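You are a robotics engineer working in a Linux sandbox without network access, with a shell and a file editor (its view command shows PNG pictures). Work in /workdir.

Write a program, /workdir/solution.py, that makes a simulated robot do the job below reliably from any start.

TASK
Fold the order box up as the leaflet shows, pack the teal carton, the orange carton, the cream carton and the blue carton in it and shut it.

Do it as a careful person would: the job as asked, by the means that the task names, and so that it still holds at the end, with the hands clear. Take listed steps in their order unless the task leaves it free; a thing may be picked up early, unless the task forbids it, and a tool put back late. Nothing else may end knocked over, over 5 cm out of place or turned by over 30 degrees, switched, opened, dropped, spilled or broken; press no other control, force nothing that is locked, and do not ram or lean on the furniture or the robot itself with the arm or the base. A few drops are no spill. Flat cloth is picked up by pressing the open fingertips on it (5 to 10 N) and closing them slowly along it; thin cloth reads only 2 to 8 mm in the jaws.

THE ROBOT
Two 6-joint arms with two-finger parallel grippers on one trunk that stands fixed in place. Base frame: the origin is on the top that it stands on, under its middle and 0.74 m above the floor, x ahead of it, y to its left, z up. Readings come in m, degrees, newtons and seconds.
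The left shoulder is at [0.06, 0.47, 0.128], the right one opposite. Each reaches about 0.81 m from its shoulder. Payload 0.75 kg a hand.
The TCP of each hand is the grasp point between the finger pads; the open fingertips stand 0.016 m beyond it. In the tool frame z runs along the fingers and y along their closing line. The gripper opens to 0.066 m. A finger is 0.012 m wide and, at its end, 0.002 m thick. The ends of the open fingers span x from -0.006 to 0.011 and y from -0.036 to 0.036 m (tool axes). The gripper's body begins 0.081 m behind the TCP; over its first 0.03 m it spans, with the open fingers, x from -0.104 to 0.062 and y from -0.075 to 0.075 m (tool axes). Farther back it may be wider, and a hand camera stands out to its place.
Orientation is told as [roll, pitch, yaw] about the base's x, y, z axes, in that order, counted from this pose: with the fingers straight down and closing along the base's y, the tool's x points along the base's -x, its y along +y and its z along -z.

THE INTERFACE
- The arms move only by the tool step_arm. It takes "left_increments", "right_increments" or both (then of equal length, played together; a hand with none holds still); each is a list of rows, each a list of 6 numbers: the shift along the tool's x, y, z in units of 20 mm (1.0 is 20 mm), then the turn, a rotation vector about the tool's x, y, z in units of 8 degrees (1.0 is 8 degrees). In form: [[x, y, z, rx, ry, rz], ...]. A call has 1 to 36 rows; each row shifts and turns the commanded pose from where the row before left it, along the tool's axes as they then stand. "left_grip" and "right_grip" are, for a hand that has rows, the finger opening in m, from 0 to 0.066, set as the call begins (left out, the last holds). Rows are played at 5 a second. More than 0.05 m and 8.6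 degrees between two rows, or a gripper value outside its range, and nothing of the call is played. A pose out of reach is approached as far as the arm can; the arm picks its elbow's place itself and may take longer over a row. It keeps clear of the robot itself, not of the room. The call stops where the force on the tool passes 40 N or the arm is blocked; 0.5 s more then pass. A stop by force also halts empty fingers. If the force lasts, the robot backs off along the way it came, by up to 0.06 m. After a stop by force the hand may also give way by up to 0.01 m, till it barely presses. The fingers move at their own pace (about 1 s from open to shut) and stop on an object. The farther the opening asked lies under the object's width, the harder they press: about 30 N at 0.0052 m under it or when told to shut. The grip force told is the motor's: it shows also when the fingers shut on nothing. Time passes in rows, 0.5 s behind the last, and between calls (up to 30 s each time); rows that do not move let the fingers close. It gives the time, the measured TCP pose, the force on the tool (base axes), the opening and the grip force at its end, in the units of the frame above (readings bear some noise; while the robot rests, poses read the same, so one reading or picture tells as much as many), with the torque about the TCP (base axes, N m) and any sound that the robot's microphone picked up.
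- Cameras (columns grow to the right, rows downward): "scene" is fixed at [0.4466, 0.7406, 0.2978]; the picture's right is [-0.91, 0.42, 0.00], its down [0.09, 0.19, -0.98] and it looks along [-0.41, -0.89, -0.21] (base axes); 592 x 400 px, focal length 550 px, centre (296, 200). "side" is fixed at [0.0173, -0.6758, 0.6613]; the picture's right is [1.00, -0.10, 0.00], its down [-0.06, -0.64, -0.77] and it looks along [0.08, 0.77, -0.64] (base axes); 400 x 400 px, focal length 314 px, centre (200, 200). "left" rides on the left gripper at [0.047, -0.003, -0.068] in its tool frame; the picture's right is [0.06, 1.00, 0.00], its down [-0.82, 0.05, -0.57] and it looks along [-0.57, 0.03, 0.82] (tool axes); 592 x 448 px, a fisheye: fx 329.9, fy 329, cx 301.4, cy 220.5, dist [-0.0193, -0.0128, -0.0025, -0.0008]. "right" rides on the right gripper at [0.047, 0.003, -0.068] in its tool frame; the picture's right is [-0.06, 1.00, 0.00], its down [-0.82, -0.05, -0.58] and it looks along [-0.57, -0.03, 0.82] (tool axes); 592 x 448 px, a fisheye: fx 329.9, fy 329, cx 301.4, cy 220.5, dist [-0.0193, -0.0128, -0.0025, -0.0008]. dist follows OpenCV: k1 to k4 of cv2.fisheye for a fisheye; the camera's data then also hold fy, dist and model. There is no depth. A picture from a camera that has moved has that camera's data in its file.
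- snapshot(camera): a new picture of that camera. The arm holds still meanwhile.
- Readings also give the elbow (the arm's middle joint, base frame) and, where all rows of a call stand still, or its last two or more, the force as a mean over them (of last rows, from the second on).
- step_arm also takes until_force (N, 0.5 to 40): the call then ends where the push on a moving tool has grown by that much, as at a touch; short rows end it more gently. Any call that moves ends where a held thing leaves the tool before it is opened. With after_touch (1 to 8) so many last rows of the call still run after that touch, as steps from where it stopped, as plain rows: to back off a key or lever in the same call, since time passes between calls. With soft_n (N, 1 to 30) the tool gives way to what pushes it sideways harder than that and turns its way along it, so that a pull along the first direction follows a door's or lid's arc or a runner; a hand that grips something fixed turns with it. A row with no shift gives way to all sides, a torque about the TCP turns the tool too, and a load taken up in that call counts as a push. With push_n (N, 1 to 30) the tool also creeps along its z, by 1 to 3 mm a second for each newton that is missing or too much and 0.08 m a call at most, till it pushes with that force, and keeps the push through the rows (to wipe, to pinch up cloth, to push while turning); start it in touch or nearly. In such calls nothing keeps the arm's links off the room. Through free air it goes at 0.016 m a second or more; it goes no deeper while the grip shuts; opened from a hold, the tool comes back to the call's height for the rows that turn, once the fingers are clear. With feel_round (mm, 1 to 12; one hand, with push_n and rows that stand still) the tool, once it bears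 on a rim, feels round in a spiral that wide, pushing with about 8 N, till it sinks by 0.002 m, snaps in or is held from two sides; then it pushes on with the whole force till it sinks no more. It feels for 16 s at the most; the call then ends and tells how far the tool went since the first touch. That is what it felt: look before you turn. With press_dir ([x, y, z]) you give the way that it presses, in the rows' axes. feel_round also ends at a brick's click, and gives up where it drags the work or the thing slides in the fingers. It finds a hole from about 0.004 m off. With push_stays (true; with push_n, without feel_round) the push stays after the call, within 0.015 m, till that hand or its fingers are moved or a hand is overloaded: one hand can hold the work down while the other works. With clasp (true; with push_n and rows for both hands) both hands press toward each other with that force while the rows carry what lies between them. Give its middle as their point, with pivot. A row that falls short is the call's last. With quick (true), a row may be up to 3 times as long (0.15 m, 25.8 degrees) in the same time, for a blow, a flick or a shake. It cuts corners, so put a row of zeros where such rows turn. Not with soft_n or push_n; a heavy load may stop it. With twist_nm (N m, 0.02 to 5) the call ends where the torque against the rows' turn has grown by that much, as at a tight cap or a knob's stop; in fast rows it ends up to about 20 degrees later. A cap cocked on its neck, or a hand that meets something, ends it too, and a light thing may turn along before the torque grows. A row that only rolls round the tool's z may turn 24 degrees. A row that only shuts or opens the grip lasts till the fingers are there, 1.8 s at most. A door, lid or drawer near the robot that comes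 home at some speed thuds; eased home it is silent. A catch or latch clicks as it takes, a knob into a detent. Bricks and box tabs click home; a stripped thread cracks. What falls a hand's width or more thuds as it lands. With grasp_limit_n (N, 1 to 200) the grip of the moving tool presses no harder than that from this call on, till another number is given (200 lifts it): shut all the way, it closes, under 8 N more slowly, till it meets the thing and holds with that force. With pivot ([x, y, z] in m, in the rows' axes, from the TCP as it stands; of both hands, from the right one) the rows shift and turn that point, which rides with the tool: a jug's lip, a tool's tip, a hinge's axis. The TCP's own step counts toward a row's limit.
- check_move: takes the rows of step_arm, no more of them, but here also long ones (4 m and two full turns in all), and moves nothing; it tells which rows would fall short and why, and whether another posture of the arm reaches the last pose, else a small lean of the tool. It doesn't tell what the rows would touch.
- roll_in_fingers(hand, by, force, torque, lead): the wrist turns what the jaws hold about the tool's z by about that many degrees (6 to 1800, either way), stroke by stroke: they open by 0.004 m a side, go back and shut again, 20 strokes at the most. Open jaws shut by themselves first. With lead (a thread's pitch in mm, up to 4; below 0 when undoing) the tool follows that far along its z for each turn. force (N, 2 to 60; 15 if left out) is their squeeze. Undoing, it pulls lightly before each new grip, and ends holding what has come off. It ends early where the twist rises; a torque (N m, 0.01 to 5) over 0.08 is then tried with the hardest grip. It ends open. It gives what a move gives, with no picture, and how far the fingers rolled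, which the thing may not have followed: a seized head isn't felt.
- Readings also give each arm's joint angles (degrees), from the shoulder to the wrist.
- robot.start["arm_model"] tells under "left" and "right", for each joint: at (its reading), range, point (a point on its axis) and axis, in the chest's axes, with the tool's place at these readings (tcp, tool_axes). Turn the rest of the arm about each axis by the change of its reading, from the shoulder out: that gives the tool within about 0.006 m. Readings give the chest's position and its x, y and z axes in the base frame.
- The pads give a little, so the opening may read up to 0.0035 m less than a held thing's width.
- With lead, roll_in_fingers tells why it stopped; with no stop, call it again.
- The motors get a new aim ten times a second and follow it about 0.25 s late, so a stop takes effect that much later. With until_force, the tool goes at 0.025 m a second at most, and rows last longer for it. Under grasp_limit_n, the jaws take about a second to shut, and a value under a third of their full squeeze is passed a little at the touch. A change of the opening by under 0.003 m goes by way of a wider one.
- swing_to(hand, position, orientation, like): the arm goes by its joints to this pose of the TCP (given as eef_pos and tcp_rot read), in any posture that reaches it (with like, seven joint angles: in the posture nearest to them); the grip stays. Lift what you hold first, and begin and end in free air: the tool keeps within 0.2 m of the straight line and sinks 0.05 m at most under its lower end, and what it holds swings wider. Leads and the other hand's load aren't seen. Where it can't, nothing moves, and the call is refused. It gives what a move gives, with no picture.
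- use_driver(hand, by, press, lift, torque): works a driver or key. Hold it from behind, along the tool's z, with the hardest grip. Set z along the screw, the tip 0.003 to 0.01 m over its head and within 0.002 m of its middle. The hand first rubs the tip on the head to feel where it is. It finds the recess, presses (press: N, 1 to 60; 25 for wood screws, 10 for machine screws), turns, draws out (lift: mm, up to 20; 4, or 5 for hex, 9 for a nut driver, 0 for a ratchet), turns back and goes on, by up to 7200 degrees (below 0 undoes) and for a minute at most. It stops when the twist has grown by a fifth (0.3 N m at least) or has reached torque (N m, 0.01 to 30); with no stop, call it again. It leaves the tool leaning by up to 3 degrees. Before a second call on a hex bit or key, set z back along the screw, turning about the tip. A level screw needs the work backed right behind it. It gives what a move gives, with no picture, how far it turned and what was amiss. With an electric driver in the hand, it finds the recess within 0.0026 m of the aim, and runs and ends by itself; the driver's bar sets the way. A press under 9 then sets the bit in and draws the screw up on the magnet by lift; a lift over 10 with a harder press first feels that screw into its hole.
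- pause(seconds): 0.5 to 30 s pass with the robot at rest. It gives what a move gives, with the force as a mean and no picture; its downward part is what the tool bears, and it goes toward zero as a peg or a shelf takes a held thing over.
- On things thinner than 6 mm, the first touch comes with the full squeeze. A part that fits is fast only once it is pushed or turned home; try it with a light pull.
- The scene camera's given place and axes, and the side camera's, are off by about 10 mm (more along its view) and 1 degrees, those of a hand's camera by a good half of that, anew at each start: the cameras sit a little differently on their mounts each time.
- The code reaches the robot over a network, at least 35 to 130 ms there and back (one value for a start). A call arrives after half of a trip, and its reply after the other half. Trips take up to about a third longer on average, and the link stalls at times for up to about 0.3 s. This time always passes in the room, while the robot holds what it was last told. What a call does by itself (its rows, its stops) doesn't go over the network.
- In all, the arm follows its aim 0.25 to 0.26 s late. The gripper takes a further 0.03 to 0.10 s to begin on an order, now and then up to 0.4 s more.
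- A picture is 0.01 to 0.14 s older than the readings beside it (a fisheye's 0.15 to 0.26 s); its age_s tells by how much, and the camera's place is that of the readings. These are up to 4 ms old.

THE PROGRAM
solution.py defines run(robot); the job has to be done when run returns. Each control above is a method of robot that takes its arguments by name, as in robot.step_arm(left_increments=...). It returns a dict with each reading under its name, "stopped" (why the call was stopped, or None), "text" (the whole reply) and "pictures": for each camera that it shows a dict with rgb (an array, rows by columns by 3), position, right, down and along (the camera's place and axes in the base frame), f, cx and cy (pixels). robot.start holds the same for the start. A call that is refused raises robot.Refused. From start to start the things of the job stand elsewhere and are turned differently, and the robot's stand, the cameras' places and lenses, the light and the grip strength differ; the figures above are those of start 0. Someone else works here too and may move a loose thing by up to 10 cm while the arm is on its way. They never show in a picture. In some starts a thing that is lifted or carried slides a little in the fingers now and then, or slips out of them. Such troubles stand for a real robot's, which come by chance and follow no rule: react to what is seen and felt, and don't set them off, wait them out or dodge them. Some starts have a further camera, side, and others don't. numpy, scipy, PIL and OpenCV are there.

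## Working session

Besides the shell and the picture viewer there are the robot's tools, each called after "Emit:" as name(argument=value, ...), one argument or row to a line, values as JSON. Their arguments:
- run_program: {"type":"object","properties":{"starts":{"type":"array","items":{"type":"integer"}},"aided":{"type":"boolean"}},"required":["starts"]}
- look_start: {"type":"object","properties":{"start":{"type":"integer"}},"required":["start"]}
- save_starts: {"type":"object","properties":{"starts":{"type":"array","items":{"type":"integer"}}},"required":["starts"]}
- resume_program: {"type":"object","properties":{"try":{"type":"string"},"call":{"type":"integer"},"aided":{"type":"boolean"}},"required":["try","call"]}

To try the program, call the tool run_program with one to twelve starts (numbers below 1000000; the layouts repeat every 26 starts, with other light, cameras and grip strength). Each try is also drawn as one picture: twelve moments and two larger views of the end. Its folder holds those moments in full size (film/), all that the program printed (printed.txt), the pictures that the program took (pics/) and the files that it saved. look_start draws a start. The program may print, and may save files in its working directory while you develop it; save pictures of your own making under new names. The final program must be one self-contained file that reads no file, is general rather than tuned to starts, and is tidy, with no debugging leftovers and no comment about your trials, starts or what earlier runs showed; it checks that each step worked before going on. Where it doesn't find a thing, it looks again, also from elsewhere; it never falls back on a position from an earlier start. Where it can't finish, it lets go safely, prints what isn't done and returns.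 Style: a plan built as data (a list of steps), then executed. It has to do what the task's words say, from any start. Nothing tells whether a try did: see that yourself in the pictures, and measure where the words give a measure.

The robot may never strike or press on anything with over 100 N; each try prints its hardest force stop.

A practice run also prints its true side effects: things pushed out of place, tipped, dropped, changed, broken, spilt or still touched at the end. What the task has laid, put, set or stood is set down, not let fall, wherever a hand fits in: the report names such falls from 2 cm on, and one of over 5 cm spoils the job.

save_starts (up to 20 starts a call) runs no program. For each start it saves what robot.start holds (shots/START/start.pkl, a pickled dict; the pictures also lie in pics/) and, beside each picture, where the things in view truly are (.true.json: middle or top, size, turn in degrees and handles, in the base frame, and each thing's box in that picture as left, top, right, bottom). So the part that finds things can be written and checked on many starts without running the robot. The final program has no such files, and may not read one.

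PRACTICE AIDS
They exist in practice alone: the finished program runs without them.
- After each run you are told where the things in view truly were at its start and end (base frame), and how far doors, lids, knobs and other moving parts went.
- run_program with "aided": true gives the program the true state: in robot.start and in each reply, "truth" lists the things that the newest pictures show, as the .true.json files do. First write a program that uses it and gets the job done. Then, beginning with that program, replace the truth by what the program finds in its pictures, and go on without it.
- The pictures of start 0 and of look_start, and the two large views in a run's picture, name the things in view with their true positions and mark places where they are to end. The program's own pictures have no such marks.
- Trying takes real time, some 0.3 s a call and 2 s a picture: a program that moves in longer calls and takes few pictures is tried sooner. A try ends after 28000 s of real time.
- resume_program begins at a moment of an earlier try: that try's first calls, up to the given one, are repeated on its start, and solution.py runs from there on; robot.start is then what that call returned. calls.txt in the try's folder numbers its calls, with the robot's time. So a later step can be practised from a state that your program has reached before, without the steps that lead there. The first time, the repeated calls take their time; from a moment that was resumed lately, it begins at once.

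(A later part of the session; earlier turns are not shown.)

```bash
cd /workdir; cat dev/p9_job.py dev/p9_plan.py
```

```text
# ---------------------------------------------------------------- the job

class Job(Eyes):
    """The steps of the job."""

    def go_over(self, reach):
        """Brings a hand to where its reach begins and makes sure that the box is still there."""
        self.travel(reach.arm, self.box @ reach.poses[0], reach.q[0], np.vstack(reach.points))
        expected = self.box
        self.glance(reach.arm)
        if np.any(np.greater(expected.gap(self.box), (0.014, 6))):
            raise Moved("the box is not where it was")

    def hold_down(self, reach, newtons):
        """Presses the shut fingers on the box; returns their pose."""
        self.go_over(reach)
        if reach.arm.width > 0.03:
            self.move({reach.arm: reach.poses[:1] * 2}, grip={reach.arm: 0.0})
        height = self.land(reach.arm, reach.poses[1:2], grip={reach.arm: 0.0})
        if height > 0.007:
            raise Trouble("the holding hand has come down on something else")
        pose = reach.poses[1].shifted(UP * height).pressing(newtons)
        self.move({reach.arm: [pose]})
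        self.holder = reach.arm
        return pose

    def clamp(self, reach):
        """Grips a wall; the rolled one gently, as a hard grip would draw its tabs up."""
        arm, pose = reach.arm, reach.poses[1]
        self.go_over(reach)
        self.move({arm: [reach.poses[0]] * 2 + [pose.shifted(UP * 0.002)]}, grip={arm: 0.03}, pace=0.012)
        self.move({arm: [pose.shifted(UP * 0.002)] * 5}, grip={arm: 0.0}, grasp_limit_n=reach.squeeze)
        self.holder = arm

    def bring(self, chart):
        """Moves the box till the hands can get at it for a task; returns their reaches."""
        for _ in range(14):
            cell, room = cell_of(self.box), chart.task.room_at(self.arms, self.box, self.room)
            route = [] if cramp_cost(room) + chart.later[cell] <= chart.moving[cell] + chart.effort * MOVE_COST else chart.route(self.box)
            place = route[-1] if route else self.box
            try:
                reaches = self.choose(chart.task, place)
            except Trouble:
                print('   no room at', place.p * 1e3, place.yaw)
                chart.avoid(place, 0)
                continue
            if not route:
                return reaches
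            self.shift(route)
        raise Trouble("there is no place with room for the hands")

    def shift(self, route):
        """Takes the box along stations, as far as one hold on it reaches."""
        print('   shift',np.round(self.box.p[:2]*1e3),round(self.box.yaw),'->',np.round(route[-1].p[:2]*1e3),round(route[-1].yaw),len(route))
        way = [self.box] + route
        for _ in range(2):
            way[1:-1] = [a.toward(c, 0.5).toward(b, 0.34) for a, b, c in zip(way, way[1:], way[2:])]
        motions = [self.box.inv() @ place for place in way[1:]]
        while True:
            try:
                work, *helps = self.choose(moving_task(self.angles, motions[::-2][::-1]))
                break
            except Trouble:
                if len(motions) == 1:
                    raise
                motions = motions[:len(motions) * 2 // 3]
        if helps:
            self.slide([work, *helps], motions)
        else:
            self.clamp(work)
            self.move({work.arm: [motion @ work.poses[1].shifted(UP * 0.002) for motion in motions]}, pace=0.018, swing=7)
        self.box = self.box @ motions[-1]
        self.let_go()
        self.look(self.arms if helps else [work.arm])

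    def slide(self, reaches, motions):
        """Both hands press on the flat blank and take it along; the one that has farther to go presses harder."""
        ways = [motions[-1] @ reach.poses[1].p - reach.poses[1].p for reach in reaches]
        lengths = np.linalg.norm(ways, axis=1)
        paths = {}
        for reach, way, length in zip(reaches, ways, lengths):
            pose = self.hold_down(reach, 5 + 7 * length / lengths.max())
            pull = 9 * way / max(length, 0.01) * length / lengths.max()
            paths[reach.arm] = [Pose((motion @ pose).p, (motion @ pose).R, pose.push + pull) for motion in motions]
        self.move(paths, pace=0.012, swing=4)
        self.lift(reaches[0].arm)

    def rear_tip(self, work):
        """Where the rear fingertip is, in the crease frame."""
        return (self.box @ work.frame).inv() @ (work.arm.tip @ [0, -np.sign(work.spin) * work.arm.width / 2, 0])

    def prise(self, work, lifting=6.0, squeeze=11.5):
        """Presses a finger pad against a flat panel's edge and lifts it by friction, till the crease gives.

        The jaws, closing with a limited force, keep the pad pressed on however the arms give way."""
        arm, length, rise = work.arm, work.length, min(0.58 * work.length, 0.036)

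        def at(x, z, push=(0, 0)):
            return prising(work.frame, work.spin, x - length, z, push).shifted(UP * table)

        table = 0.0
        self.land(arm, [at(-0.005, 0.001)], grip={arm: PRISE_WIDTH})
        table, push = self.rear_tip(work)[2], 1.2 * squeeze
        self.move({arm: [at(-0.005 * (1 - k), 0, (push * k, -3 - 0.3 * push * k)) for k in (0.33, 0.67, 1)]})
        o = f'prise z0={table*1e3:.1f} g{arm.squeeze}'
        for _ in range(3):
            if arm.squeeze > 0.45 * squeeze or push > 21:
                break
            push += min(7, 2.6 * (0.55 * squeeze - arm.squeeze))
            self.move({arm: [at(0, 0, (push, -3 - 0.25 * push))]}); o += f' g{arm.squeeze}'
        o += f' N{push:.0f} at{(self.rear_tip(work)+[length,0,0])*1e3} z{((self.box @ work.frame).inv() @ arm.tip).R[:,2]}'
        arc = [at(length - np.sqrt(length ** 2 - z ** 2), z, (push, lifting * min(1, z / 0.008) - push * z / length))
               for z in np.linspace(0, rise, 9)[1:]]
        self.move({arm: [self.box.inv() @ arm.goal] * 4 + arc}, pace=0.008, wait=2, grip={arm: 0.0}, grasp_limit_n=squeeze)
        o += f' -> g{arm.squeeze} w{arm.width*1e3:.0f} at{self.rear_tip(work)*1e3} {self.rig.robot.ang()}'
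        self.move({arm: [at(0, rise), at(-0.003, 0.06), work.poses[0]]}, pace=0.015, grip={arm: min(arm.width + 0.005, OPEN)}, grasp_limit_n=200)
        print(o)

    def prise_up(self, name, work, hold, **style):
        self.hold_down(hold, 23)
        self.go_over(work)
        for _ in range(4):
            if edge_height(name, self.angles) < 0.0045:
                self.prise(work, **style)
                self.glance(work.arm, [name] if "side" in name else ["front", "top", "inner"])
        if edge_height(name, self.angles) < 0.0045:
            raise Trouble(f"the {name} does not come up")

    @staticmethod
    def scooping(work, x, z, push=(0, 0)):
        return work.frame @ rear_finger(x, z, work.lean, work.spin, SCOOP_WIDTH, push, work.skew)

    def scoop(self, work, onward, clear=0.005):
        """Gets the rear finger under a prised panel and goes on through places of the crease frame."""
        length, clear = work.length, clear + abs(work.skew) / 12000
        table = self.land(work.arm, [self.scooping(work, -length - 0.012, 0.035), self.scooping(work, -length - clear, 0.0015)],
                          grip={work.arm: SCOOP_WIDTH}, swing=7.7)
        report(self.rig, f'land {table*1e3:.1f}', self.box, [work.arm])
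        under = [(x - length, z + max(table, -0.0015)) for x, z in ((-0.004, 0.003), (-0.001, 0.004), (0.002, 0.005), (0.005, 0.006))]
        self.move({work.arm: [self.scooping(work, *place) for place in under + onward]}, pace=0.012)
        report(self.rig, 'top', self.box)

    def carry_over(self, work, top, seconds, inset, first):
        """Folds a panel far past upright and holds it there, so that it springs back to about upright."""
        arm, length = work.arm, work.length

        def place(angle, newtons=4.5):
            radius = length - np.interp(angle, [20, 55, 120, 145], [inset, 0.011, 0.011, 0.008])
            return *on_arc(angle, radius, np.interp(angle, [10, 50], [0.005, 0.002])), arc_force(angle, 0, newtons)

        first([place(angle) for angle in np.linspace(0.85 / length, top - 12, 16)])
        for angle, newtons in ((top - 6, 5), (top, 6), (top, 10), (top, 15), (top, 20)):
            x, _, z = self.rear_tip(work)
            print('   over', newtons, np.degrees(np.arctan2(z - CARD / 2, -x)) + 6, np.hypot(x, z), arm.force, self.rig.robot.ang())
            if np.degrees(np.arctan2(z - CARD / 2, -x)) + 6 > top - 3:
                break
            if np.linalg.norm(arm.force) > 27:
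                self.rig.pause(2)
            self.move({arm: [self.scooping(work, *place(angle, newtons))]}, wait=2)
        self.rig.pause(seconds)
        report(self.rig, 'held', self.box)
        back = [place(angle, 0) for angle in np.linspace(top, 60, 7)]
        self.move({arm: [self.scooping(work, *place) for place in back + [(-length, 0.045), (-length, 0.08)]]})

    def fold_side(self, work, hold, name, top, seconds):
        self.prise_up(name, work, hold)
        self.carry_over(work, top, seconds, 0.006, lambda places: self.scoop(work, places))

    def fold_flap(self, work, hold, name, top, seconds):
        """Lets the lid hover till a finger is under the flap's edge, then presses it down on the table."""
        self.go_over(hold)
        pose = hold.poses[1]
        pose = pose.shifted(UP * self.land(hold.arm, [pose], grip={hold.arm: 0.0}))
        report(self.rig, 'lid down', self.box, [hold.arm])
        self.move({hold.arm: [pose.shifted(UP * 0.012)]})
        self.holder, self.angles["floor"] = hold.arm, self.angles["back"]
        self.go_over(work)
        self.scoop(work, [(0.011 - work.length, 0.006)], clear=0.01)

        def first(places):
            self.move({hold.arm: [pose.shifted(UP * 0.006).pressing(4), pose.pressing(12), pose.pressing(22)],
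                       work.arm: [self.scooping(work, *places[0])]}, wait=1)
            report(self.rig, 'pressed', self.box)
            lift = 0.0
            for part in (places[1:3], places[3:5], places[5:8]):
                self.move({work.arm: [self.scooping(work, *place).shifted(UP * lift) for place in part]}, pace=0.012)
                report(self.rig, f'first {lift*1e3:.0f}', self.box)
                lift = np.clip(lift + 0.8 * (part[-1][1] - self.rear_tip(work)[2] - 0.001), 0, 0.009)
            self.move({work.arm: [self.scooping(work, *place).shifted(UP * lift * max(0.7 - i / 4, 0))
                                  for i, place in enumerate(places[8:])]}, pace=0.012)

        self.carry_over(work, top, seconds, 0.011, first)

    def fold_ear(self, work, hold, name, top):
        arm, side = work.arm, PANELS[name][0]
        self.hold_down(hold, 14)
        self.go_over(work)

        def at(angle, upright=88.0):
            return astride(**work.grip, angles={name: angle, side: upright})

        start = max(self.angles[name], 0)
        first = Pose(at(self.angles[name], self.angles[side]).p, at(start, self.angles[side]).R)
        self.move({arm: [first.shifted(UP * 0.03), first.shifted(UP * 0.03), first]}, grip={arm: 0.04}, pace=0.01)
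        self.move({arm: [first] * 2 + [at(angle) for angle in np.linspace(start, top, 23)]}, grip={arm: 0.001}, pace=0.008, swing=7.7)
        report(self.rig, 'ear', self.box)
        self.rig.pause(2)
        self.move({arm: [at(angle) for angle in np.linspace(top, 86, 12)[1:]]}, swing=7.7)
        self.move({arm: [at(86), at(86), at(86).shifted(UP * 0.045)]}, grip={arm: 0.025}, pace=0.015)

    def bend_front(self, work, hold):
        """Bends the inner wall over, pressed on the table so that the narrow top panel stays flat, and lifts the front wall by it."""
        arm = work.arm

        def fork(front, bend, push=(0, 0)):
            pose = inner_wall_fork(work.spin, front, bend)
            return Pose(pose.p, pose.R, (0, *push))

        self.prise_up("inner", work, hold, lifting=4.0)
        self.scoop(work, [(-0.089, 0.014, (0, 2)), (-0.081, 0.026, (1, 2)), (-0.076, 0.029, (2, 2)), (-0.061, 0.013, (3, 0))])
        self.move({arm: [fork(5, 45)]}, grip={arm: 0.001}, pace=0.007, wait=2)
        report(self.rig, 'fork', self.box)
        self.move({arm: [fork(0, bend, (0, -15)) for bend in np.linspace(52, 90, 6)]}, swing=7.7)
        report(self.rig, 'half', self.box)
        self.move({arm: [fork(0, bend, (0, -15)) for bend in np.linspace(90, work.bend, 7)[1:]]}, swing=7.7)
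        report(self.rig, 'bent', self.box)
        self.rig.pause(4)
        self.move({arm: [fork(front, 112 - front, arc_force(front, 0, 5)) for front in (3, 12, 25, 45, 60)]}, pace=0.008, wait=2)
        report(self.rig, 'lifted', self.box)
        last = fork(28, 62)
        self.move({arm: [fork(44, 58), last]}, swing=7.7)
        self.move({arm: [last, last, last.shifted(-0.06 * last.R[:, 2])]}, grip={arm: 0.04}, pace=0.015)

    def roll_front(self, work, hold, press):
        """Pushes the front wall up, rolls the inner wall over and holds it there while the other hand presses it home."""
        arm, clicks = work.arm, self.rig.clicks
        self.hold_down(hold, 20)
        self.go_over(work)
        found = max(self.angles["front"], 18)
        stages = [(found, 0.064, 0.006), (found, 0.04, 0.005)] + [
            (angle, 0.039 + angle / 18000, 0.002, 5) for angle in np.linspace(found, 90, 9)[1:]]
        path = [lifting_front(work.u, work.spin, *stage) for stage in stages]
        self.move({arm: [path[0].shifted(UP * 0.04)] * 2 + path[:2]}, grip={arm: OPEN}, pace=0.012)
        report(self.rig, 'under', self.box, [arm])
        self.move({arm: path[2:]}, pace=0.012)
        report(self.rig, 'up', self.box, [arm])
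        sink = 0.0
        for stage in ROLL:
            pose = rolling(work.u, work.spin, *stage)
            self.move({arm: [pose.shifted(-UP * sink)]}, grip={arm: stage[2]}, pace=0.007)
            report(self.rig, f'roll {stage}', self.box, [arm])
            if arm.squeeze > 3.5 and stage[1] > 50 or arm.width > stage[2] + 0.01:
                raise Trouble("the fingers have caught the inner wall's edge")
            sink = np.clip(sink + 0.7 * (arm.tip.p[2] - pose.p[2] - 0.003), 0, 0.016)
        if arm.squeeze < 7:
            raise Trouble("the inner wall has not come along")
        home = pose.shifted([0, -0.0682 - pose.p[1], 0]).pressing(0)
        self.move({arm: [home.shifted(-UP * sink).pressing(6)] * 4}, grip={arm: 0.0})
        report(self.rig, 'home', self.box)
        for newtons in (-12, 8, -16, 8, -16):
            if arm.width > 0.0105:
                self.move({arm: [home.pressing(newtons)] * 2 + [home]})
                report(self.rig, f'wiggle {newtons}', self.box)
        if not 0.006 < arm.width < 0.012:
            raise Trouble("the inner wall does not come up to the ears")
        self.move({arm: [home]}, grip={arm: 0.0}, grasp_limit_n=16)
        self.angles.update({"front": 90, "top": 60, "inner": 120, "left side": 90, "right side": 90})
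        self.let_go()
        self.holder = arm
        self.travel(press.arm, self.box @ press.poses[0], press.q[0])
        self.glance(press.arm, ["top", "inner"])
        top = press.poses[1]
        top, low = top.shifted(UP * (self.land(press.arm, [top]) - 0.002)), home.shifted(UP * -0.002).pressing(6)
        report(self.rig, 'landed', self.box)
        self.move({press.arm: [top.pressing(27)], arm: [low]}, wait=1)
        report(self.rig, 'press', self.box)
        for limit in (10, 6):
            self.move({arm: [low] * 3}, grip={arm: 0.0}, grasp_limit_n=limit)
            report(self.rig, f'limit {limit}', self.box)
        if self.rig.clicks < clicks + 2:
            self.move({press.arm: [top.shifted(UP * -0.0015).pressing(30)]}, wait=2)
            report(self.rig, 'press', self.box)
        self.move({arm: [home] * 5}, grip={arm: 0.055}, grasp_limit_n=200)
        report(self.rig, 'open', self.box)
        self.move({press.arm: [top, top.shifted(UP * 0.06)], arm: [home, home.shifted(UP * 0.07)]})
        self.holder = None

    def crease_back(self, work, hold, top):
        """Tips the box against the held back wall; once it stands again, the back wall and the lid slope up."""
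        arm, rest = work.arm, 0.6 * (top - 14)
        self.hold_down(hold, 20)
        self.go_over(work)
        self.clamp(work)
        self.holder, grip = hold.arm, work.poses[1].shifted(UP * 0.002)
        for angles in (np.linspace(0, 18, 5)[1:], np.linspace(18, top, 4)[1:]):
            self.move({arm: [(tipping(angle) @ grip).pressing(-3) for angle in angles]}, pace=0.012)
            report(self.rig, 'tip', self.box)
        self.rig.pause(2)
        last = tipping(rest) @ grip
        self.move({arm: [tipping((top + rest) / 2) @ grip, last]}, pace=0.012)
        report(self.rig, 'back', self.box)
        self.move({arm: [last] * 3 + [last.shifted(-0.05 * last.R[:, 2])]}, grip={arm: 0.03}, pace=0.015, grasp_limit_n=200)

    def raise_lid(self, work, hold):
        arm = work.arm
        self.hold_down(hold, 16)
        self.go_over(work)
        arc = [lid_push(*stage, *work.style) for a, b in zip(RAISING, RAISING[1:]) for stage in np.linspace(a, b, 4, endpoint=False)]
        self.move({arm: work.poses[:1] * 3 + arc + work.poses[-1:]}, grip={arm: SCOOP_WIDTH}, pace=0.018)
        report(self.rig, 'raised', self.box)
        self.rig.pause(3)
        last = lid_push(62, 0, *work.style)
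        self.move({arm: arc[:5:-1] + [last, last.shifted(-0.06 * last.R[:, 2])]}, pace=0.025)

    def pack(self, _, name, hands):
        expected = self.cartons.get(name) or self.find_carton(name)
        work, = self.choose(carton_task(self.angles, self.box.inv() @ expected, PLACES[name]))
        arm = work.arm
        self.travel(arm, self.box @ work.poses[0], work.q[0], np.vstack(work.points))
        if arm.width < OPEN - 0.002:
            self.rig.move({arm: [arm.goal] * 2}, grip={arm: OPEN})
        carton = self.find_carton(name, arm)
        if np.any(np.greater(expected.gap(carton), (0.025, 20))):
            raise Moved(f"the {name} carton is not where it was")
        self.taking = gripping(carton, *work.grip)
        self.rig.move({arm: [self.taking.shifted(UP * 0.04), self.taking]}, pace=0.015)
        report(self.rig, 'down', self.box, [arm])
        self.rig.move({arm: [self.taking] * 5}, grip={arm: 0.0}, grasp_limit_n=18)
        report(self.rig, 'grip', self.box, [arm])
        del self.cartons[name]
        if abs(arm.width + 0.001 - CARTONS[name][1]) > 0.005:
            raise Trouble(f"the fingers have missed the {name} carton")
        corners = np.array(list(itertools.product(np.linspace(-0.5, 0.5, 4), (-0.5, 0, 0.5), (0, 1)))) * CARTONS[name]
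        arm.load = (self.taking.inv() @ carton) @ corners
        setting = work.poses[3] @ Pose(-(arm.tip.inv() @ self.taking.p) * [1, 0, 1])
        self.lift(arm, 0.06)
        self.travel(arm, self.box @ work.poses[2], work.q[2], np.vstack(work.points))
        self.glance(arm)
        inward = [0, -0.3 * PLACES[name].p[1], 0]
        self.move({arm: [setting.shifted(UP * z + inward) for z in (0.065, 0.028)] + [setting.shifted(UP * 0.026)]}, pace=0.015, wait=1)
        self.put_down(arm, (self.box @ setting).shifted((arm.goal.p - arm.tip.p) * [0.7, 0.7, 0]))
        self.cartons[name] = self.box @ PLACES[name]
        self.find_carton(name, arm)

    def put_down(self, arm, pose):
        self.rig.move({arm: [pose.shifted(UP * z) for z in (0.016, 0.008, 0.003, -0.001)]}, pace=0.015)
        report(self.rig, 'set', self.box, [arm])
        arm.load = arm.load[:0]
        self.rig.move({arm: [pose] * 3 + [pose.shifted(UP * z) for z in (0.02, 0.07)]},
                      grip={arm: min(arm.width + 0.008, OPEN)}, grasp_limit_n=200, pace=0.015)

    def shut(self, work, stop):
        """Pushes the lid over, tucks its flap in with the flank of the other hand, and presses it down till it is level."""
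        arm, off = work.arm, dict.fromkeys(self.arms, 0.0)

        def lid(angle, newtons=4):
            return closing(90, angle, *work.style).pressing(newtons).shifted(UP * off[arm])

        def tuck(v, z, overhang, newtons=0):
            return tucking(v, z, overhang, *stop.style, newtons).shifted(UP * off[stop.arm])

        def lower(angle, stride, most):
            """Presses the lid down to an angle, unless the hand's lag shows that something is in the way."""
            height, pose = closing(90, angle, *work.style).p[2], self.box.inv() @ arm.goal
            while arm.tip.p[2] > height and arm.tip.p[2] - arm.goal.p[2] < most:
                pose = pose.shifted(-np.clip(arm.tip.p[2] - height, 0.0015, stride) * UP)
                self.move({arm: [pose]}, wait=1)
                report(self.rig, f'push {(arm.tip.p[2] - height)*1e3:.1f}', self.box)
            return arm.tip.p[2] < height + 0.001

        self.go_over(stop)
        self.move({stop.arm: [stop.poses[1].shifted([0, -0.012, 0.012]), stop.poses[1]]}, grip={stop.arm: 0.0}, pace=0.012)
        self.holder = stop.arm
        self.go_over(work)
        bent = max(self.angles["lid"] - 9, 0)
        rising = [closing(back, bent, *work.style) for back in np.linspace(self.angles["back"] - 14, 90, 7)]
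        self.move({arm: [work.poses[1], *rising]}, grip={arm: 0.0}, pace=0.015)
        report(self.rig, 'push', self.box)
        self.move({arm: [lid(angle, angle / 14) for angle in np.linspace(bent, 56, 6)[1:]]}, pace=0.012)
        report(self.rig, 'push', self.box)
        self.move({stop.arm: [tuck(*TUCKING[0]).shifted(UP * 0.008), tuck(*TUCKING[0])]})
        off = {each: each.goal.p[2] - each.tip.p[2] for each in off}
        report(self.rig, 'ready', self.box)
        self.move({arm: [lid(64)], stop.arm: [tuck(*TUCKING[0])]}, pace=0.008)
        report(self.rig, 'ready', self.box)
        self.move({stop.arm: [tuck(*TUCKING[1], 1), tuck(*TUCKING[2], 3)]}, pace=0.008)
        report(self.rig, 'tuck', self.box)
        v, z, overhang = TUCKING[-1]
        for deeper in (0, 0.0025, 0.005):
            self.move({arm: [lid(64)], stop.arm: [tuck(v + deeper, z, overhang, 4)]}, pace=0.008, wait=1)
            report(self.rig, 'tuck', self.box)
            self.move({arm: [lid(69, 6), lid(75, 7)]}, pace=0.005, wait=1)
            report(self.rig, 'tuck', self.box)
            if lower(78, 0.004, 0.009):
                break
        else:
            raise Trouble("the flap does not go in")
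        self.move({arm: [lid(80, 5)], stop.arm: [tuck(v - 0.04, z + 0.004, overhang)]}, pace=0.008)
        report(self.rig, 'out', self.box)
        self.move({arm: [lid(86, 5)]}, pace=0.005, wait=1)
        report(self.rig, 'push', self.box)
        lower(90, 0.003, 0.005)
        self.rig.pause(3)
        self.move({arm: [lid(90, 0).shifted(UP * 0.015), lid(90, 0).shifted([0, 0.06, 0.09])], stop.arm: [stop.poses[0]]})
        self.holder = None

    def recover(self, step):
        """Takes the hands off the box, puts a carton back where it was taken, and looks how things stand."""
        self.holder, self.angles["floor"] = None, 0.0
        stuck = sorted(self.arms, key=lambda arm: arm.goal.push[2], reverse=True)
        for _ in range(2):
            stuck = [arm for arm in stuck if not self.withdraw(arm)]
        if stuck:
            raise Trouble(f"the {stuck[0].name} hand does not come free")
        for arm in self.arms:
            if len(arm.load):
                above = self.taking.shifted(UP * 0.06)
                self.travel(arm, above, arm.joints_along(above)[0])
                self.put_down(arm, self.taking)
        self.look(self.arms, step.result, step.least)

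    def is_done(self, step):
        name = step.settings.get("name")
        if name in CARTONS:
            return name in self.cartons and np.all(np.abs(self.box.inv() @ self.cartons[name].p) < [0.08, 0.055, 0.03])
        return all(sum(self.angles[name] for name in names.split(" + ")) >= least for names, least in step.least.items())

    def do(self, step, chart):
        """Does a step and checks it. After a failure it is tried again, then also with the box at another place."""
        failures = 0
        for _ in range(8):
            try:
                getattr(self, step.action)(*self.bring(chart), **step.settings)
                self.angles.update(step.result, floor=0.0)
                if self.holder:
                    self.let_go()
                if step.result:
                    self.look(self.arms, step.result, step.least)
                failures += 1
            except Trouble as trouble:
                print(f"{step.words}: {trouble}")
                self.recover(step)
                failures += not isinstance(trouble, Moved)
            self.say(step.words)
            if self.is_done(step):
                return
            if failures >= 2 and self.angles["lid"] < 25:
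                chart.avoid(self.box, 1)
            if failures >= 5:
                break
        raise Trouble("it does not work")

    def clear_hands(self):
        """Sets down what a hand still holds and takes both away from the box."""
        self.holder = None
        for arm in self.arms:
            with contextlib.suppress(Trouble):
                if len(arm.load):
                    self.put_down(arm, arm.tip.shifted(UP * (0.01 - arm.tip.p[2])))
                self.withdraw(arm)
        for arm in self.arms * 2 if self.room else ():
            with contextlib.suppress(Trouble):
                self.park(arm)


# ---------------------------------------------------------------- the plan

Step = collections.namedtuple("Step", "words task action settings result least")


def make_plan(packer):
    """The steps: their names, how the hands can do them, what they do, the angles that they leave and the least that will do."""
    plan = [Step(f"fold the {side} side up", side_task, "fold_side", dict(name=f"{side} side", top=152, seconds=8),
                 {f"{side} side": 90, f"{side} front ear": -32, f"{side} back ear": -32}, {f"{side} side": 84})
            for side in ("left", "right")]
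    plan += [Step(f"turn the {ear} in", ear_task, "fold_ear", dict(name=ear, top=160), {ear: 86}, {ear: 72})
             for ear in ("right front ear", "right back ear", "left back ear", "left front ear")]
    plan += [Step("bend the front wall up", bend_task, "bend_front", {}, roll_state(25, 60), {"front": 15, "top + inner": 45}),
             Step("roll the inner wall into its slots", roll_task, "roll_front", {},
                  {**roll_state(90, 180), "left side": 90, "right side": 90}, {"front": 82, "top + inner": 165}),
             Step("crease the back wall", tipping_task, "crease_back", dict(top=33), {"back": 11}, {"back": 5})]
    plan += [Step(f"fold the {name} up", flap_task, "fold_flap", dict(name=name, top=top, seconds=seconds), {name: rest}, {name: least})
             for name, top, seconds, rest, least in (("flap", 116, 1, 60, 48), ("left wing", 160, 6, 90, 82), ("right wing", 160, 6, 90, 82))]
    plan += [Step("raise the lid", raising_task, "raise_lid", {}, {"back": 48, "lid": 6}, {"back": 30})]
    plan += [Step(f"pack the {name} carton", packing_task, "pack", dict(name=name, hands=[packer]), {}, {}) for name in CARTONS]
    plan += [Step("shut the lid", shut_task, "shut", {}, {"back": 90, "lid": 90, "flap": 88}, {"back": 80, "back + lid": 175})]
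    return plan


def make_charts(plan, angles, arms, room):
    """A chart for each step, worked out from the last one back."""
    befores, charts, later = [], [], np.zeros([len(axis) for axis in STATIONS])
    for step in plan:
        befores.append(angles)
        angles = {**angles, **step.result}
    for step, before in zip(plan[::-1], befores[::-1]):
        same = step.task is packing_task and step is not plan[-2]
        charts.insert(0, charts[0] if same else Chart(step.task(before, **step.settings), before, arms, room, later))
        later = charts[0].total
    return charts


def run(robot):
    job, plan = Job(robot), None
    try:
        job.survey()
        plan = make_plan(job.packer)
        for step, chart in zip(list(plan), make_charts(plan, job.angles, job.arms, job.room)):
            job.do(step, chart)
            plan.remove(step)
    except Trouble as trouble:
        print(f"Stopped: {trouble}. Not done: {', '.join(step.words for step in plan) if plan else 'the whole job'}.")
    job.clear_hands()
```

```bash
cd /workdir; cat dev/p7_hands.py dev/p4b_edges.py dev/vlib.py
```

```text
# ---------------------------------------------------------------- the hands

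DETOURS = sorted((np.array([x * far, y * far, z]) for x, y in itertools.product((0, 1, -1), repeat=2)
                  for far, z in ((0.04, 0.05), (0.08, 0.08), (0.13, 0.1), (0.05, 0.15))), key=np.linalg.norm)


class Hands:
    """Travel, holding and the other moves that all steps share."""

    def __init__(self, robot):
        self.rig = Rig(robot)
        self.arms = list(self.rig.arms.values())
        self.box, self.angles, self.cartons, self.room, self.holder = None, dict.fromkeys(PANELS, 0.0), {}, None, None
        self.kept = {}  # for the holding hand, the box's pose as that hand has seen it

    def move(self, paths, **options):
        """Leads the arms through poses of the box frame."""
        self.rig.move({arm: [self.kept.get(arm, self.box) @ pose for pose in path] for arm, path in paths.items()}, **options)

    def other(self, arm):
        return self.arms[arm is self.arms[0]]

    def choose(self, task, box=None):
        return task.choose(self.arms, box or self.box, self.room)

    @staticmethod
    def points_of(arm):
        return arm_points(arm, arm.q, arm.tip, arm.width, GUARD - 0.003)

    def find_way(self, arm, tip, q):
        """Stops of a free way to a pose of the base frame: direct, or by a place above or beside one of its ends or both."""
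        blocks, others = panel_blocks(self.box, self.angles).values(), cKDTree(self.points_of(self.other(arm)))

        def room_at(joints):
            points = np.vstack([arm_points(arm, q, arm.true_tool(q, arm.way) @ Pose(TIP), arm.width) for q in joints])
            return min(others.query(points, distance_upper_bound=ROOMY)[0].min() - 0.004, points[:, 2].min(),
                       self.room.gaps(points).min(), *(gaps_to_block(points, *block).min() for block in blocks))

        def is_free(a, b):
            count = 3 + int(np.abs(b - a).max() / 0.13 + np.abs(b - a)[:3].max() / 0.05)
            return room_at(np.linspace(a, b, count)[1:-1]) > wanted

        def places_near(end, seed):
            for detour in DETOURS:
                with contextlib.suppress(Trouble):
                    joints = arm.joints_for(end.shifted(detour), seed, arm.way)
                    if room_at([joints]) > 0.008 and is_free(seed, joints):
                        yield end.shifted(detour), joints

        wanted = np.clip(0.7 * room_at([arm.q, q]), 0.001, 0.008)
        if is_free(arm.q, q):
            return [(tip, q)]
        outward, inward = [], []
        for first, last in itertools.zip_longest(places_near(arm.tip, arm.q), places_near(tip, q)):
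            ways = [[stop] for stop in (last, first) if stop]
            outward += [first] if first else []
            ways += [[stop, last] for stop in outward[-4:] if last] + [[first, stop] for stop in inward[-3:] if first]
            inward += [last] if last else []
            for stops in ways:
                joints = [arm.q] + [stop[1] for stop in stops] + [q]
                if all(is_free(a, b) for a, b in zip(joints[len(stops) - 1:], joints[len(stops):3])):
                    return stops + [(tip, q)]
        return None

    def travel(self, arm, tip, q, needs=None):
        """Swings an arm to a pose of the base frame. The other arm makes way for this, and for the points needed afterward."""
        other = self.other(arm)
        stops = self.find_way(arm, tip, q)
        crowded = needs is not None and gap_between(needs, self.points_of(other)) < 0.014
        if (crowded or not stops) and needs is not None and other is not self.holder:
            self.park(other)
            stops = self.find_way(arm, tip, q)
        if not stops:
            raise Trouble(f"the {arm.name} arm finds no free way")
        for stop in stops:
            self.rig.swing(arm, *stop)

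    def park(self, arm):
        tip = parking_place(arm)
        if arm.goal.gap(tip)[0] > 0.01:
            self.travel(arm, tip, arm.joints_along(tip)[0])

    def lift(self, arm, by=HOVER, **options):
        here = arm.goal.pressing(0)
        self.rig.move({arm: [here, here.shifted(UP * by)]}, pace=0.03, **options)

    def land(self, arm, path, **options):
        """Comes down gently on the last pose of a path; returns how much higher than that it has come to rest."""
        end = path[-1]
        self.move({arm: path[:-1] + [end.shifted(UP * z) for z in (0.016, 0.008, 0.004, 0.001)] + [end.shifted(UP * -0.002).pressing(1)]},
                  pace=0.015, **options)
        return arm.tip.p[2] - (self.box @ end).p[2]

    def let_go(self):
        """Takes the holding hand off the box."""
        arm, self.holder = self.holder, None
        if arm.width > 0.0008:
            self.rig.move({arm: [arm.goal.pressing(0)] * 2}, grip={arm: 0.03}, grasp_limit_n=200)
        self.lift(arm)

    def withdraw(self, arm):
        """Takes a hand back along its fingers from whatever it touches; tells whether it has come free."""
        here = arm.tip
        apart = (here.p - self.other(arm).tip.p) * [1, 1, 0]
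        if arm.width < 0.015 and len(arm.load):
            arm.load = arm.load[:0]
        if arm.width > 0.0008 and not len(arm.load):
            with contextlib.suppress(Trouble):
                self.rig.move({arm: [here] * 3}, grip={arm: min(2 * arm.width + 0.012, OPEN)}, grasp_limit_n=200)
        for away in (0.02 * UP - 0.05 * here.R[:, 2], 0.06 * UP, 0.04 * (UP + apart / np.linalg.norm(apart)), 0.02 * UP):
            with contextlib.suppress(Trouble):
                if here.p[2] < 0.16:
                    self.rig.move({arm: [here] * bool(arm.goal.push.any()) + [here.shifted(away)]})
                self.rig.sync(arm)
                return True
        return False


# ---------------------------------------------------------------- fitting things to their edges

REACH = 36  # pixels that are searched on either side of a mark
ACROSS = np.arange(-REACH, REACH + 1, dtype=np.float32)
NUDGE = np.r_[0.0012, 0.0012, 0.0013, np.radians([0.3] * 3)]  # how far a camera may be from where it is reckoned to be

# The kinds of marks: what a step down and a step up in whiteness count there, and what it costs if there is neither.
CUT, OUTLINE, OUTLINE_ON_CARD, CUT_OUTLINE, CUT_ON_CARD, FAINT = range(6)
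WORTH = np.float32([[1, 0, 0.37], [1, 0.25, 0.38], [0.7, 0.4, 0.19], [0.2, 0.65, 0.17], [0, 0.75, 0.22], [0.5, 0.55, 0.17]])

Match = collections.namedtuple("Match", "score share amount offset normal")


def dot(a, b):
    return np.einsum("...i,...i", a, b)


def ray_hits(origin, rays, blocks):
    """For each block and ray, the part of the ray's length at which it enters the block; inf where it passes by."""
    R, p, low, high = (np.float32(part) for part in zip(*((pose.R, pose.p, low, high) for pose, low, high in blocks)))
    origin, rays = R.swapaxes(1, 2) @ np.float32(origin - p)[..., None], R.swapaxes(1, 2) @ np.float32(rays.T) + 1e-12
    a, b = (low[..., None] + 0.0003 - origin) / rays, (high[..., None] - 0.0003 - origin) / rays
    enter, leave = np.minimum(a, b).max(axis=1), np.maximum(a, b).min(axis=1)
    return np.where((enter < leave) & (leave > 0), enter, np.inf)


def peaks(steps, soft):
    """Near 1 where a step is clear and the steepest of its neighbours."""
    steps = np.maximum(steps, 0)
    return steps ** 2 / (maximum_filter1d(steps, 7, axis=1) ** 2 + soft ** 2)


def marks_in(view, camera, shape, state, others):
    """The marks that a view should show: pixel, way across the edge, kind, length, and pixels gone across for each change of the
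    state and each nudge of the camera."""
    poses, seen = shape.poses(state), camera.inv()
    R, p = np.array([pose.R for pose in poses]), np.array([pose.p for pose in poses])
    points = dot(R[shape.panel], shape.place[:, None]) + p[shape.panel]
    use = (view.sample(view.hidden, view.pixels(seen @ points), outside=1, order=0) == 0) & (points[:, 2] > -0.004)
    panel, neighbour, face, points = shape.panel[use], shape.neighbour[use], shape.face[use], points[use]
    along, inward, beyond = (dot(R[each], way[use, None]) for each, way in
                             ((panel, shape.along), (panel, shape.inward), (neighbour, shape.beyond)))
    rays, normals = points - camera.p, R[panel, :, 2]
    across = np.cross(along, rays)
    across /= -np.copysign(np.linalg.norm(across, axis=1) + 1e-12, dot(across, inward))[:, None]
    outline, turned = dot(across, beyond) < 0, -np.sign(dot(normals, rays))
    points += across * ((face == 0) & outline)[:, None] * 0.55 * shape.thickness
    pixels = view.pixels(seen @ points)
    way, tangent = ((view.pixels(seen @ (points + 1e-4 * each)) - pixels) * 1e4 for each in (across, along))
    scale = np.linalg.norm(way, axis=1)[:, None]
    hits = ray_hits(camera.p, rays, shape.blocks(poses) + others)
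    hits[panel, np.arange(len(panel))] = hits[neighbour, np.arange(len(panel))] = np.inf
    backed, rim = np.isfinite(hits.min(axis=0)), np.abs(dot(across, beyond)) * shape.thickness * scale[:, 0]
    kind = np.select([(face == 0) & ~outline, face == -turned, ~outline & (rim > 1.5), turned * normals[:, 2] < -0.25],
                     [np.where(dot(inward, beyond) > -0.85, FAINT, -1), np.where(outline & (rim > 2.5), CUT_OUTLINE + backed, -1),
                      CUT, FAINT], OUTLINE + backed)
    across *= scale
    hinges = np.array([np.r_[pose.R @ axis, np.cross(pose @ point, pose.R @ axis)]
                       for pose, (_, point, axis, _) in zip(poses, shape.panels.values())])
    slopes = np.c_[across, np.radians(np.cross(points - state[:3], across)[:, 2]),
                   np.radians(np.c_[np.cross(points, across), across] @ hinges.T) * shape.turns[panel],
                   -across, -np.cross(points - view.pivot, across)]
    shown = (kind >= 0) & (hits.min(axis=0) > 0.995)
    return pixels[shown], (way / scale)[shown], kind[shown], np.linalg.norm(tangent[shown], axis=1) * SPACING, slopes[shown]


class Fit:
    """The search for the state of a shape that best explains the edges in some views, near an expected state.

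    Offsets from that state are counted in spreads, and are followed by those of the cameras."""

    def __init__(self, shape, views, state, spread, others):
        self.shape, self.views, self.others, self.size = shape, views, others, len(state)
        self.cameras = [view.camera().shifted(-view.pivot) for view in views]
        self.mean, self.spread = np.r_[state, np.zeros(6 * len(views))], np.r_[spread, np.tile(NUDGE, len(views))]
        self.random = np.random.default_rng(0)

    def state(self, match):
        return (self.mean + match.offset * self.spread)[:self.size]

    def doubt(self, match, weights):
        """The spread that is left in a weighted sum of the state."""
        weights = np.pad(weights, (0, len(self.mean) - len(weights))) * self.spread
        return np.sqrt(weights @ np.linalg.solve(match.normal, weights))

    def read(self, offset):
        """For all marks: their slopes, their weights, the evidence for an edge on a line across each, and their costs."""
        values, rows = self.mean + offset * self.spread, []
        for i, (view, camera) in enumerate(zip(self.views, self.cameras)):
            own = self.size + 6 * i + np.arange(6)
            nudge = Pose(view.pivot + values[own[:3]], exp_rot(values[own[3:]]))
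            pixels, ways, kinds, lengths, part = marks_in(view, nudge @ camera, self.shape, values[:self.size], self.others)
            slopes = np.zeros((len(kinds), len(values)))
            slopes[:, np.r_[:self.size, own]] = part
            steps, worth, weights = view.steps(pixels, ways), WORTH[kinds], np.minimum(lengths, 10) / 9
            if self.shape.tint is None:
                steps = 2 * steps[..., 2] - steps[..., 0]
                evidence, costs = worth[:, :1] * peaks(steps, 0.16) + worth[:, 1:2] * peaks(-steps, 0.16), worth[:, 2]
            else:
                evidence, costs = peaks(np.abs(steps).max(axis=2), 0.1), 0.37
            rows.append((slopes * self.spread, weights[:, None], evidence * weights[:, None], costs * weights))
        return [np.concatenate(part, dtype=np.float32) for part in zip(*rows)]

    def climb(self, offset, count, blurs):
        """Lets a swarm of states round an offset settle on the edges, seen ever more sharply; returns the best."""
        slopes, weights, evidence, costs = self.read(offset)
        marks, shape = np.arange(len(slopes)), (count, len(offset))
        typical = np.sqrt((slopes ** 2).sum(axis=0) / ((slopes != 0).sum(axis=0) + 1e-9))
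        swarm = self.random.standard_normal(shape) * (self.random.random(shape) < 0.5) * 12 / np.maximum(typical, 9)
        swarm[0] = 0

        def landing():
            return marks, np.clip(np.rint(swarm @ slopes.T), -REACH, REACH).astype(int) + REACH

        for blur in blurs:
            bell = np.exp(-0.5 * ((ACROSS[:, None] - ACROSS) / blur) ** 2)
            mass = evidence @ bell + 1e-6
            pull = mass / (mass + 0.4 * blur ** 0.5 * weights) * weights / blur ** 2 * (np.abs(ACROSS) < REACH)
            aim = pull * (evidence @ (bell * ACROSS[:, None])) / mass
            for _ in range(2):
                at, spring = landing(), 4 / (3 + (offset + swarm) ** 2)
                normal = (slopes.T * pull[at][:, None]) @ slopes + spring[:, None] * np.eye(len(offset))
                swarm = np.linalg.solve(normal, (aim[at] @ slopes - spring * offset)[..., None])[..., 0]
        support = np.maximum(evidence, 0.8 * maximum_filter1d(evidence, 3, axis=1))[landing()].sum(axis=1)
        scores = support - costs.sum() - 2 * np.log1p((offset + swarm) ** 2 / 3).sum(axis=1)
        best = scores.argmax()
        return Match(scores[best], support[best] / (costs.sum() + 1e-6), costs.sum(), offset + swarm[best], normal[best])

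    def settle(self, offset=0.0, count=16):
        return self.climb(self.climb(offset + 0 * self.mean, count, (9, 5, 3, 1.7)).offset, 1, (3, 1.5))

    def search(self, best, draw, rounds):
        """Tries to better a match, from the best or the expected state with some values drawn anew (the others are nan)."""
        for i in range(rounds):
            drawn = (np.pad(draw(self.random), (0, len(self.mean) - self.size), constant_values=np.nan) - self.mean) / self.spread
            match = self.settle(np.where(np.isnan(drawn), best.offset if i % 3 else 0, drawn), 4)
            best = match if match.score > best.score else best
        return self.climb(self.climb(best.offset, 16, (5, 3, 1.5)).offset, 1, (1.5, 1.2))


def find_thing(shape, views, others, expected=None):
    """Pose of a carton or the tray: the best fit of its edges at the places that have its colour. None if there is none."""
    size = np.ptp([shape.low[0], shape.high[0]], axis=0)[:2].mean()
    xs, ys = np.arange(-0.2, 0.55, size / 12), np.arange(-0.45, 0.45, size / 12)
    grid = np.stack([*np.meshgrid(xs, ys), np.full((len(ys), len(xs)), shape.thickness + CARD)], -1)
    like, seen = np.zeros((2, len(ys), len(xs)))
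    for view in views:
        tint, free = view.tint_at(grid)
        like, seen = like + free * np.exp(-0.5 * (((tint - shape.tint[:2]) / shape.tint[2]) ** 2).sum(axis=2)), seen + free
    near, far = (gaussian_filter(like, blur) / (gaussian_filter(seen, blur) + 0.1) for blur in (2.5, 9))
    spots = np.where((near - far == maximum_filter(near - far, 9)) & (near > 0.3), near - far, 0)
    starts = [(*grid.reshape(-1, 3)[i, :2], yaw) for i in np.argsort(-spots, axis=None)[:8] if spots.flat[i] > 0.04
              for yaw in range(0, 180, 20)]
    best = (0.0, None)
    for x, y, yaw in starts + ([(*expected.p[:2], expected.yaw)] if expected else []):
        fit = Fit(shape, views, [x, y, CARD, yaw, 0], [size / 5, size / 5, 0.001, 10, 0.1], others)
        match = fit.settle()
        match = fit.climb(match.offset, 1, (1.5, 1.2))
        x, y, z, yaw, _ = fit.state(match)
        colour = map_coordinates(near, np.array([[y - ys[0]], [x - xs[0]]]) * 12 / size, order=1)[0]
        if DEBUG is not None: DEBUG.append((match.score, match.share, match.amount, colour, x, y, yaw))
        if match.share > 1.5 and colour > 0.3 and match.score * colour > best[0]:
            best = (match.score * colour, Pose([x, y, z], rot_z(yaw)))
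    return best[1]


def find_leaflet(views, blank, way):
    """The block that the leaflet fills, beyond the blank in x; if it is not to be seen, a wall right behind the blank."""
    end = way * ((blank @ box_points({}))[:, 0] * way).max()
    state = np.array([end + way * 0.2, 0, 0, -90 * way, 60])
    fit = Fit(LEAFLET, views, state, [0.1, 0.15, 1e-5, 20, 10], list(panel_blocks(blank, {}).values()))
    match = fit.search(fit.settle(), lambda random: state + random.uniform(-1, 1, 5) * [0.1, 0.2, 0, 25, 10], 400)
    print('   leaflet', fit.state(match), match[:3])
    found = match.share > 1.3 and match.amount > 20
    pose, = LEAFLET.poses(fit.state(match) if found else state - [way * 0.04, 0, 0, 0, 0])
    return pose, np.array([-0.22 if found else -0.4, -0.15, -0.2]), np.array([0.22 if found else 0.4, 0.17, 0.002])
DEBUG=None
import sys;sys.path.insert(0,'/workdir/dev')
from devlib import *
import re
from PIL import Image
NAMES={'front wall':'front','wall top':'top','inner wall':'inner','back wall':'back','lid flap':'flap'}
def files(run): return sorted(glob.glob(f'/workdir/runs/{run}/v[0-9]*.pkl'),key=lambda f:(f.split('/')[-2],int(re.search(r'v(\d+)\.pkl',f)[1])))
def mkarm(d):
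    a=Arm.__new__(Arm);a.__dict__.update(d);return a
def loadv(f):
    d=pickle.load(open(f,'rb'));d['A']=mkarm(d['arm']);d['O']=mkarm(d['other']);d['f']=f.split('runs/')[1][:-4]
    T=d['truth'];off=d['off'] or Pose([0,0,0]);t=T.get('order box')
    if t: d['tbox']=off@on_table(*t['centre'][:2],t['yaw']);d['tilt']=t['tilt']
    ang=dict.fromkeys(PANELS,0.);d['stale']=set()
    for n,t in T.items():
        k=NAMES.get(n,n.replace('lid ',''))
        if k in PANELS and 'now' in t:
            ang[k]=t['now']
            if n not in d['fresh']: d['stale'].add(k)
    ang['floor']=d['angles'].get('floor',0) and d.get('tilt',0)
    d['tang']=ang
    d['tcart']={n:off@Pose(np.subtract(T[n+' carton']['centre'],[0,0,CARTONS[n][2]/2]),rot_z(T[n+' carton']['yaw'])) for n in CARTONS if n+' carton' in T}
    if 'picking tray' in T: d['ttray']=off@on_table(*T['picking tray']['centre'][:2],T['picking tray']['yaw'])
    return d
def prep(d): return View(d['pic'],d['A'],d['O'])
def sheet(imgs,cols=3,out='/workdir/tmp/a.png'):
    while len(imgs)%cols: imgs.append(np.zeros_like(imgs[0]))
    Image.fromarray(np.vstack([np.hstack(imgs[i:i+cols]) for i in range(0,len(imgs),cols)])).save(out)
def label(img,t): cv2.putText(img,t,(4,img.shape[0]-8),0,.5,(255,255,0),1,cv2.LINE_AA);return img
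def overlay(v,*things):
    img=v.rgb.copy();img[v.hidden>0]+=[30,0,0];img=img.clip(0,255).astype(np.uint8)
    for shape,x,c in things:
        for p in marks_in(v,v.camera(),shape,np.array(x,float),[])[0]: cv2.circle(img,tuple((p*16).astype(int).tolist()),12,c,-1,cv2.LINE_AA,4)
    return img
def looks(run):
    G=collections.OrderedDict()
    for f in files(run):
        d=loadv(f)
        if 'loose' in d: G.setdefault((f.split('/')[-2],d['group']),[]).append(d)
    return list(G.values())
def st(p): return [*p.p,p.yaw,0]
```

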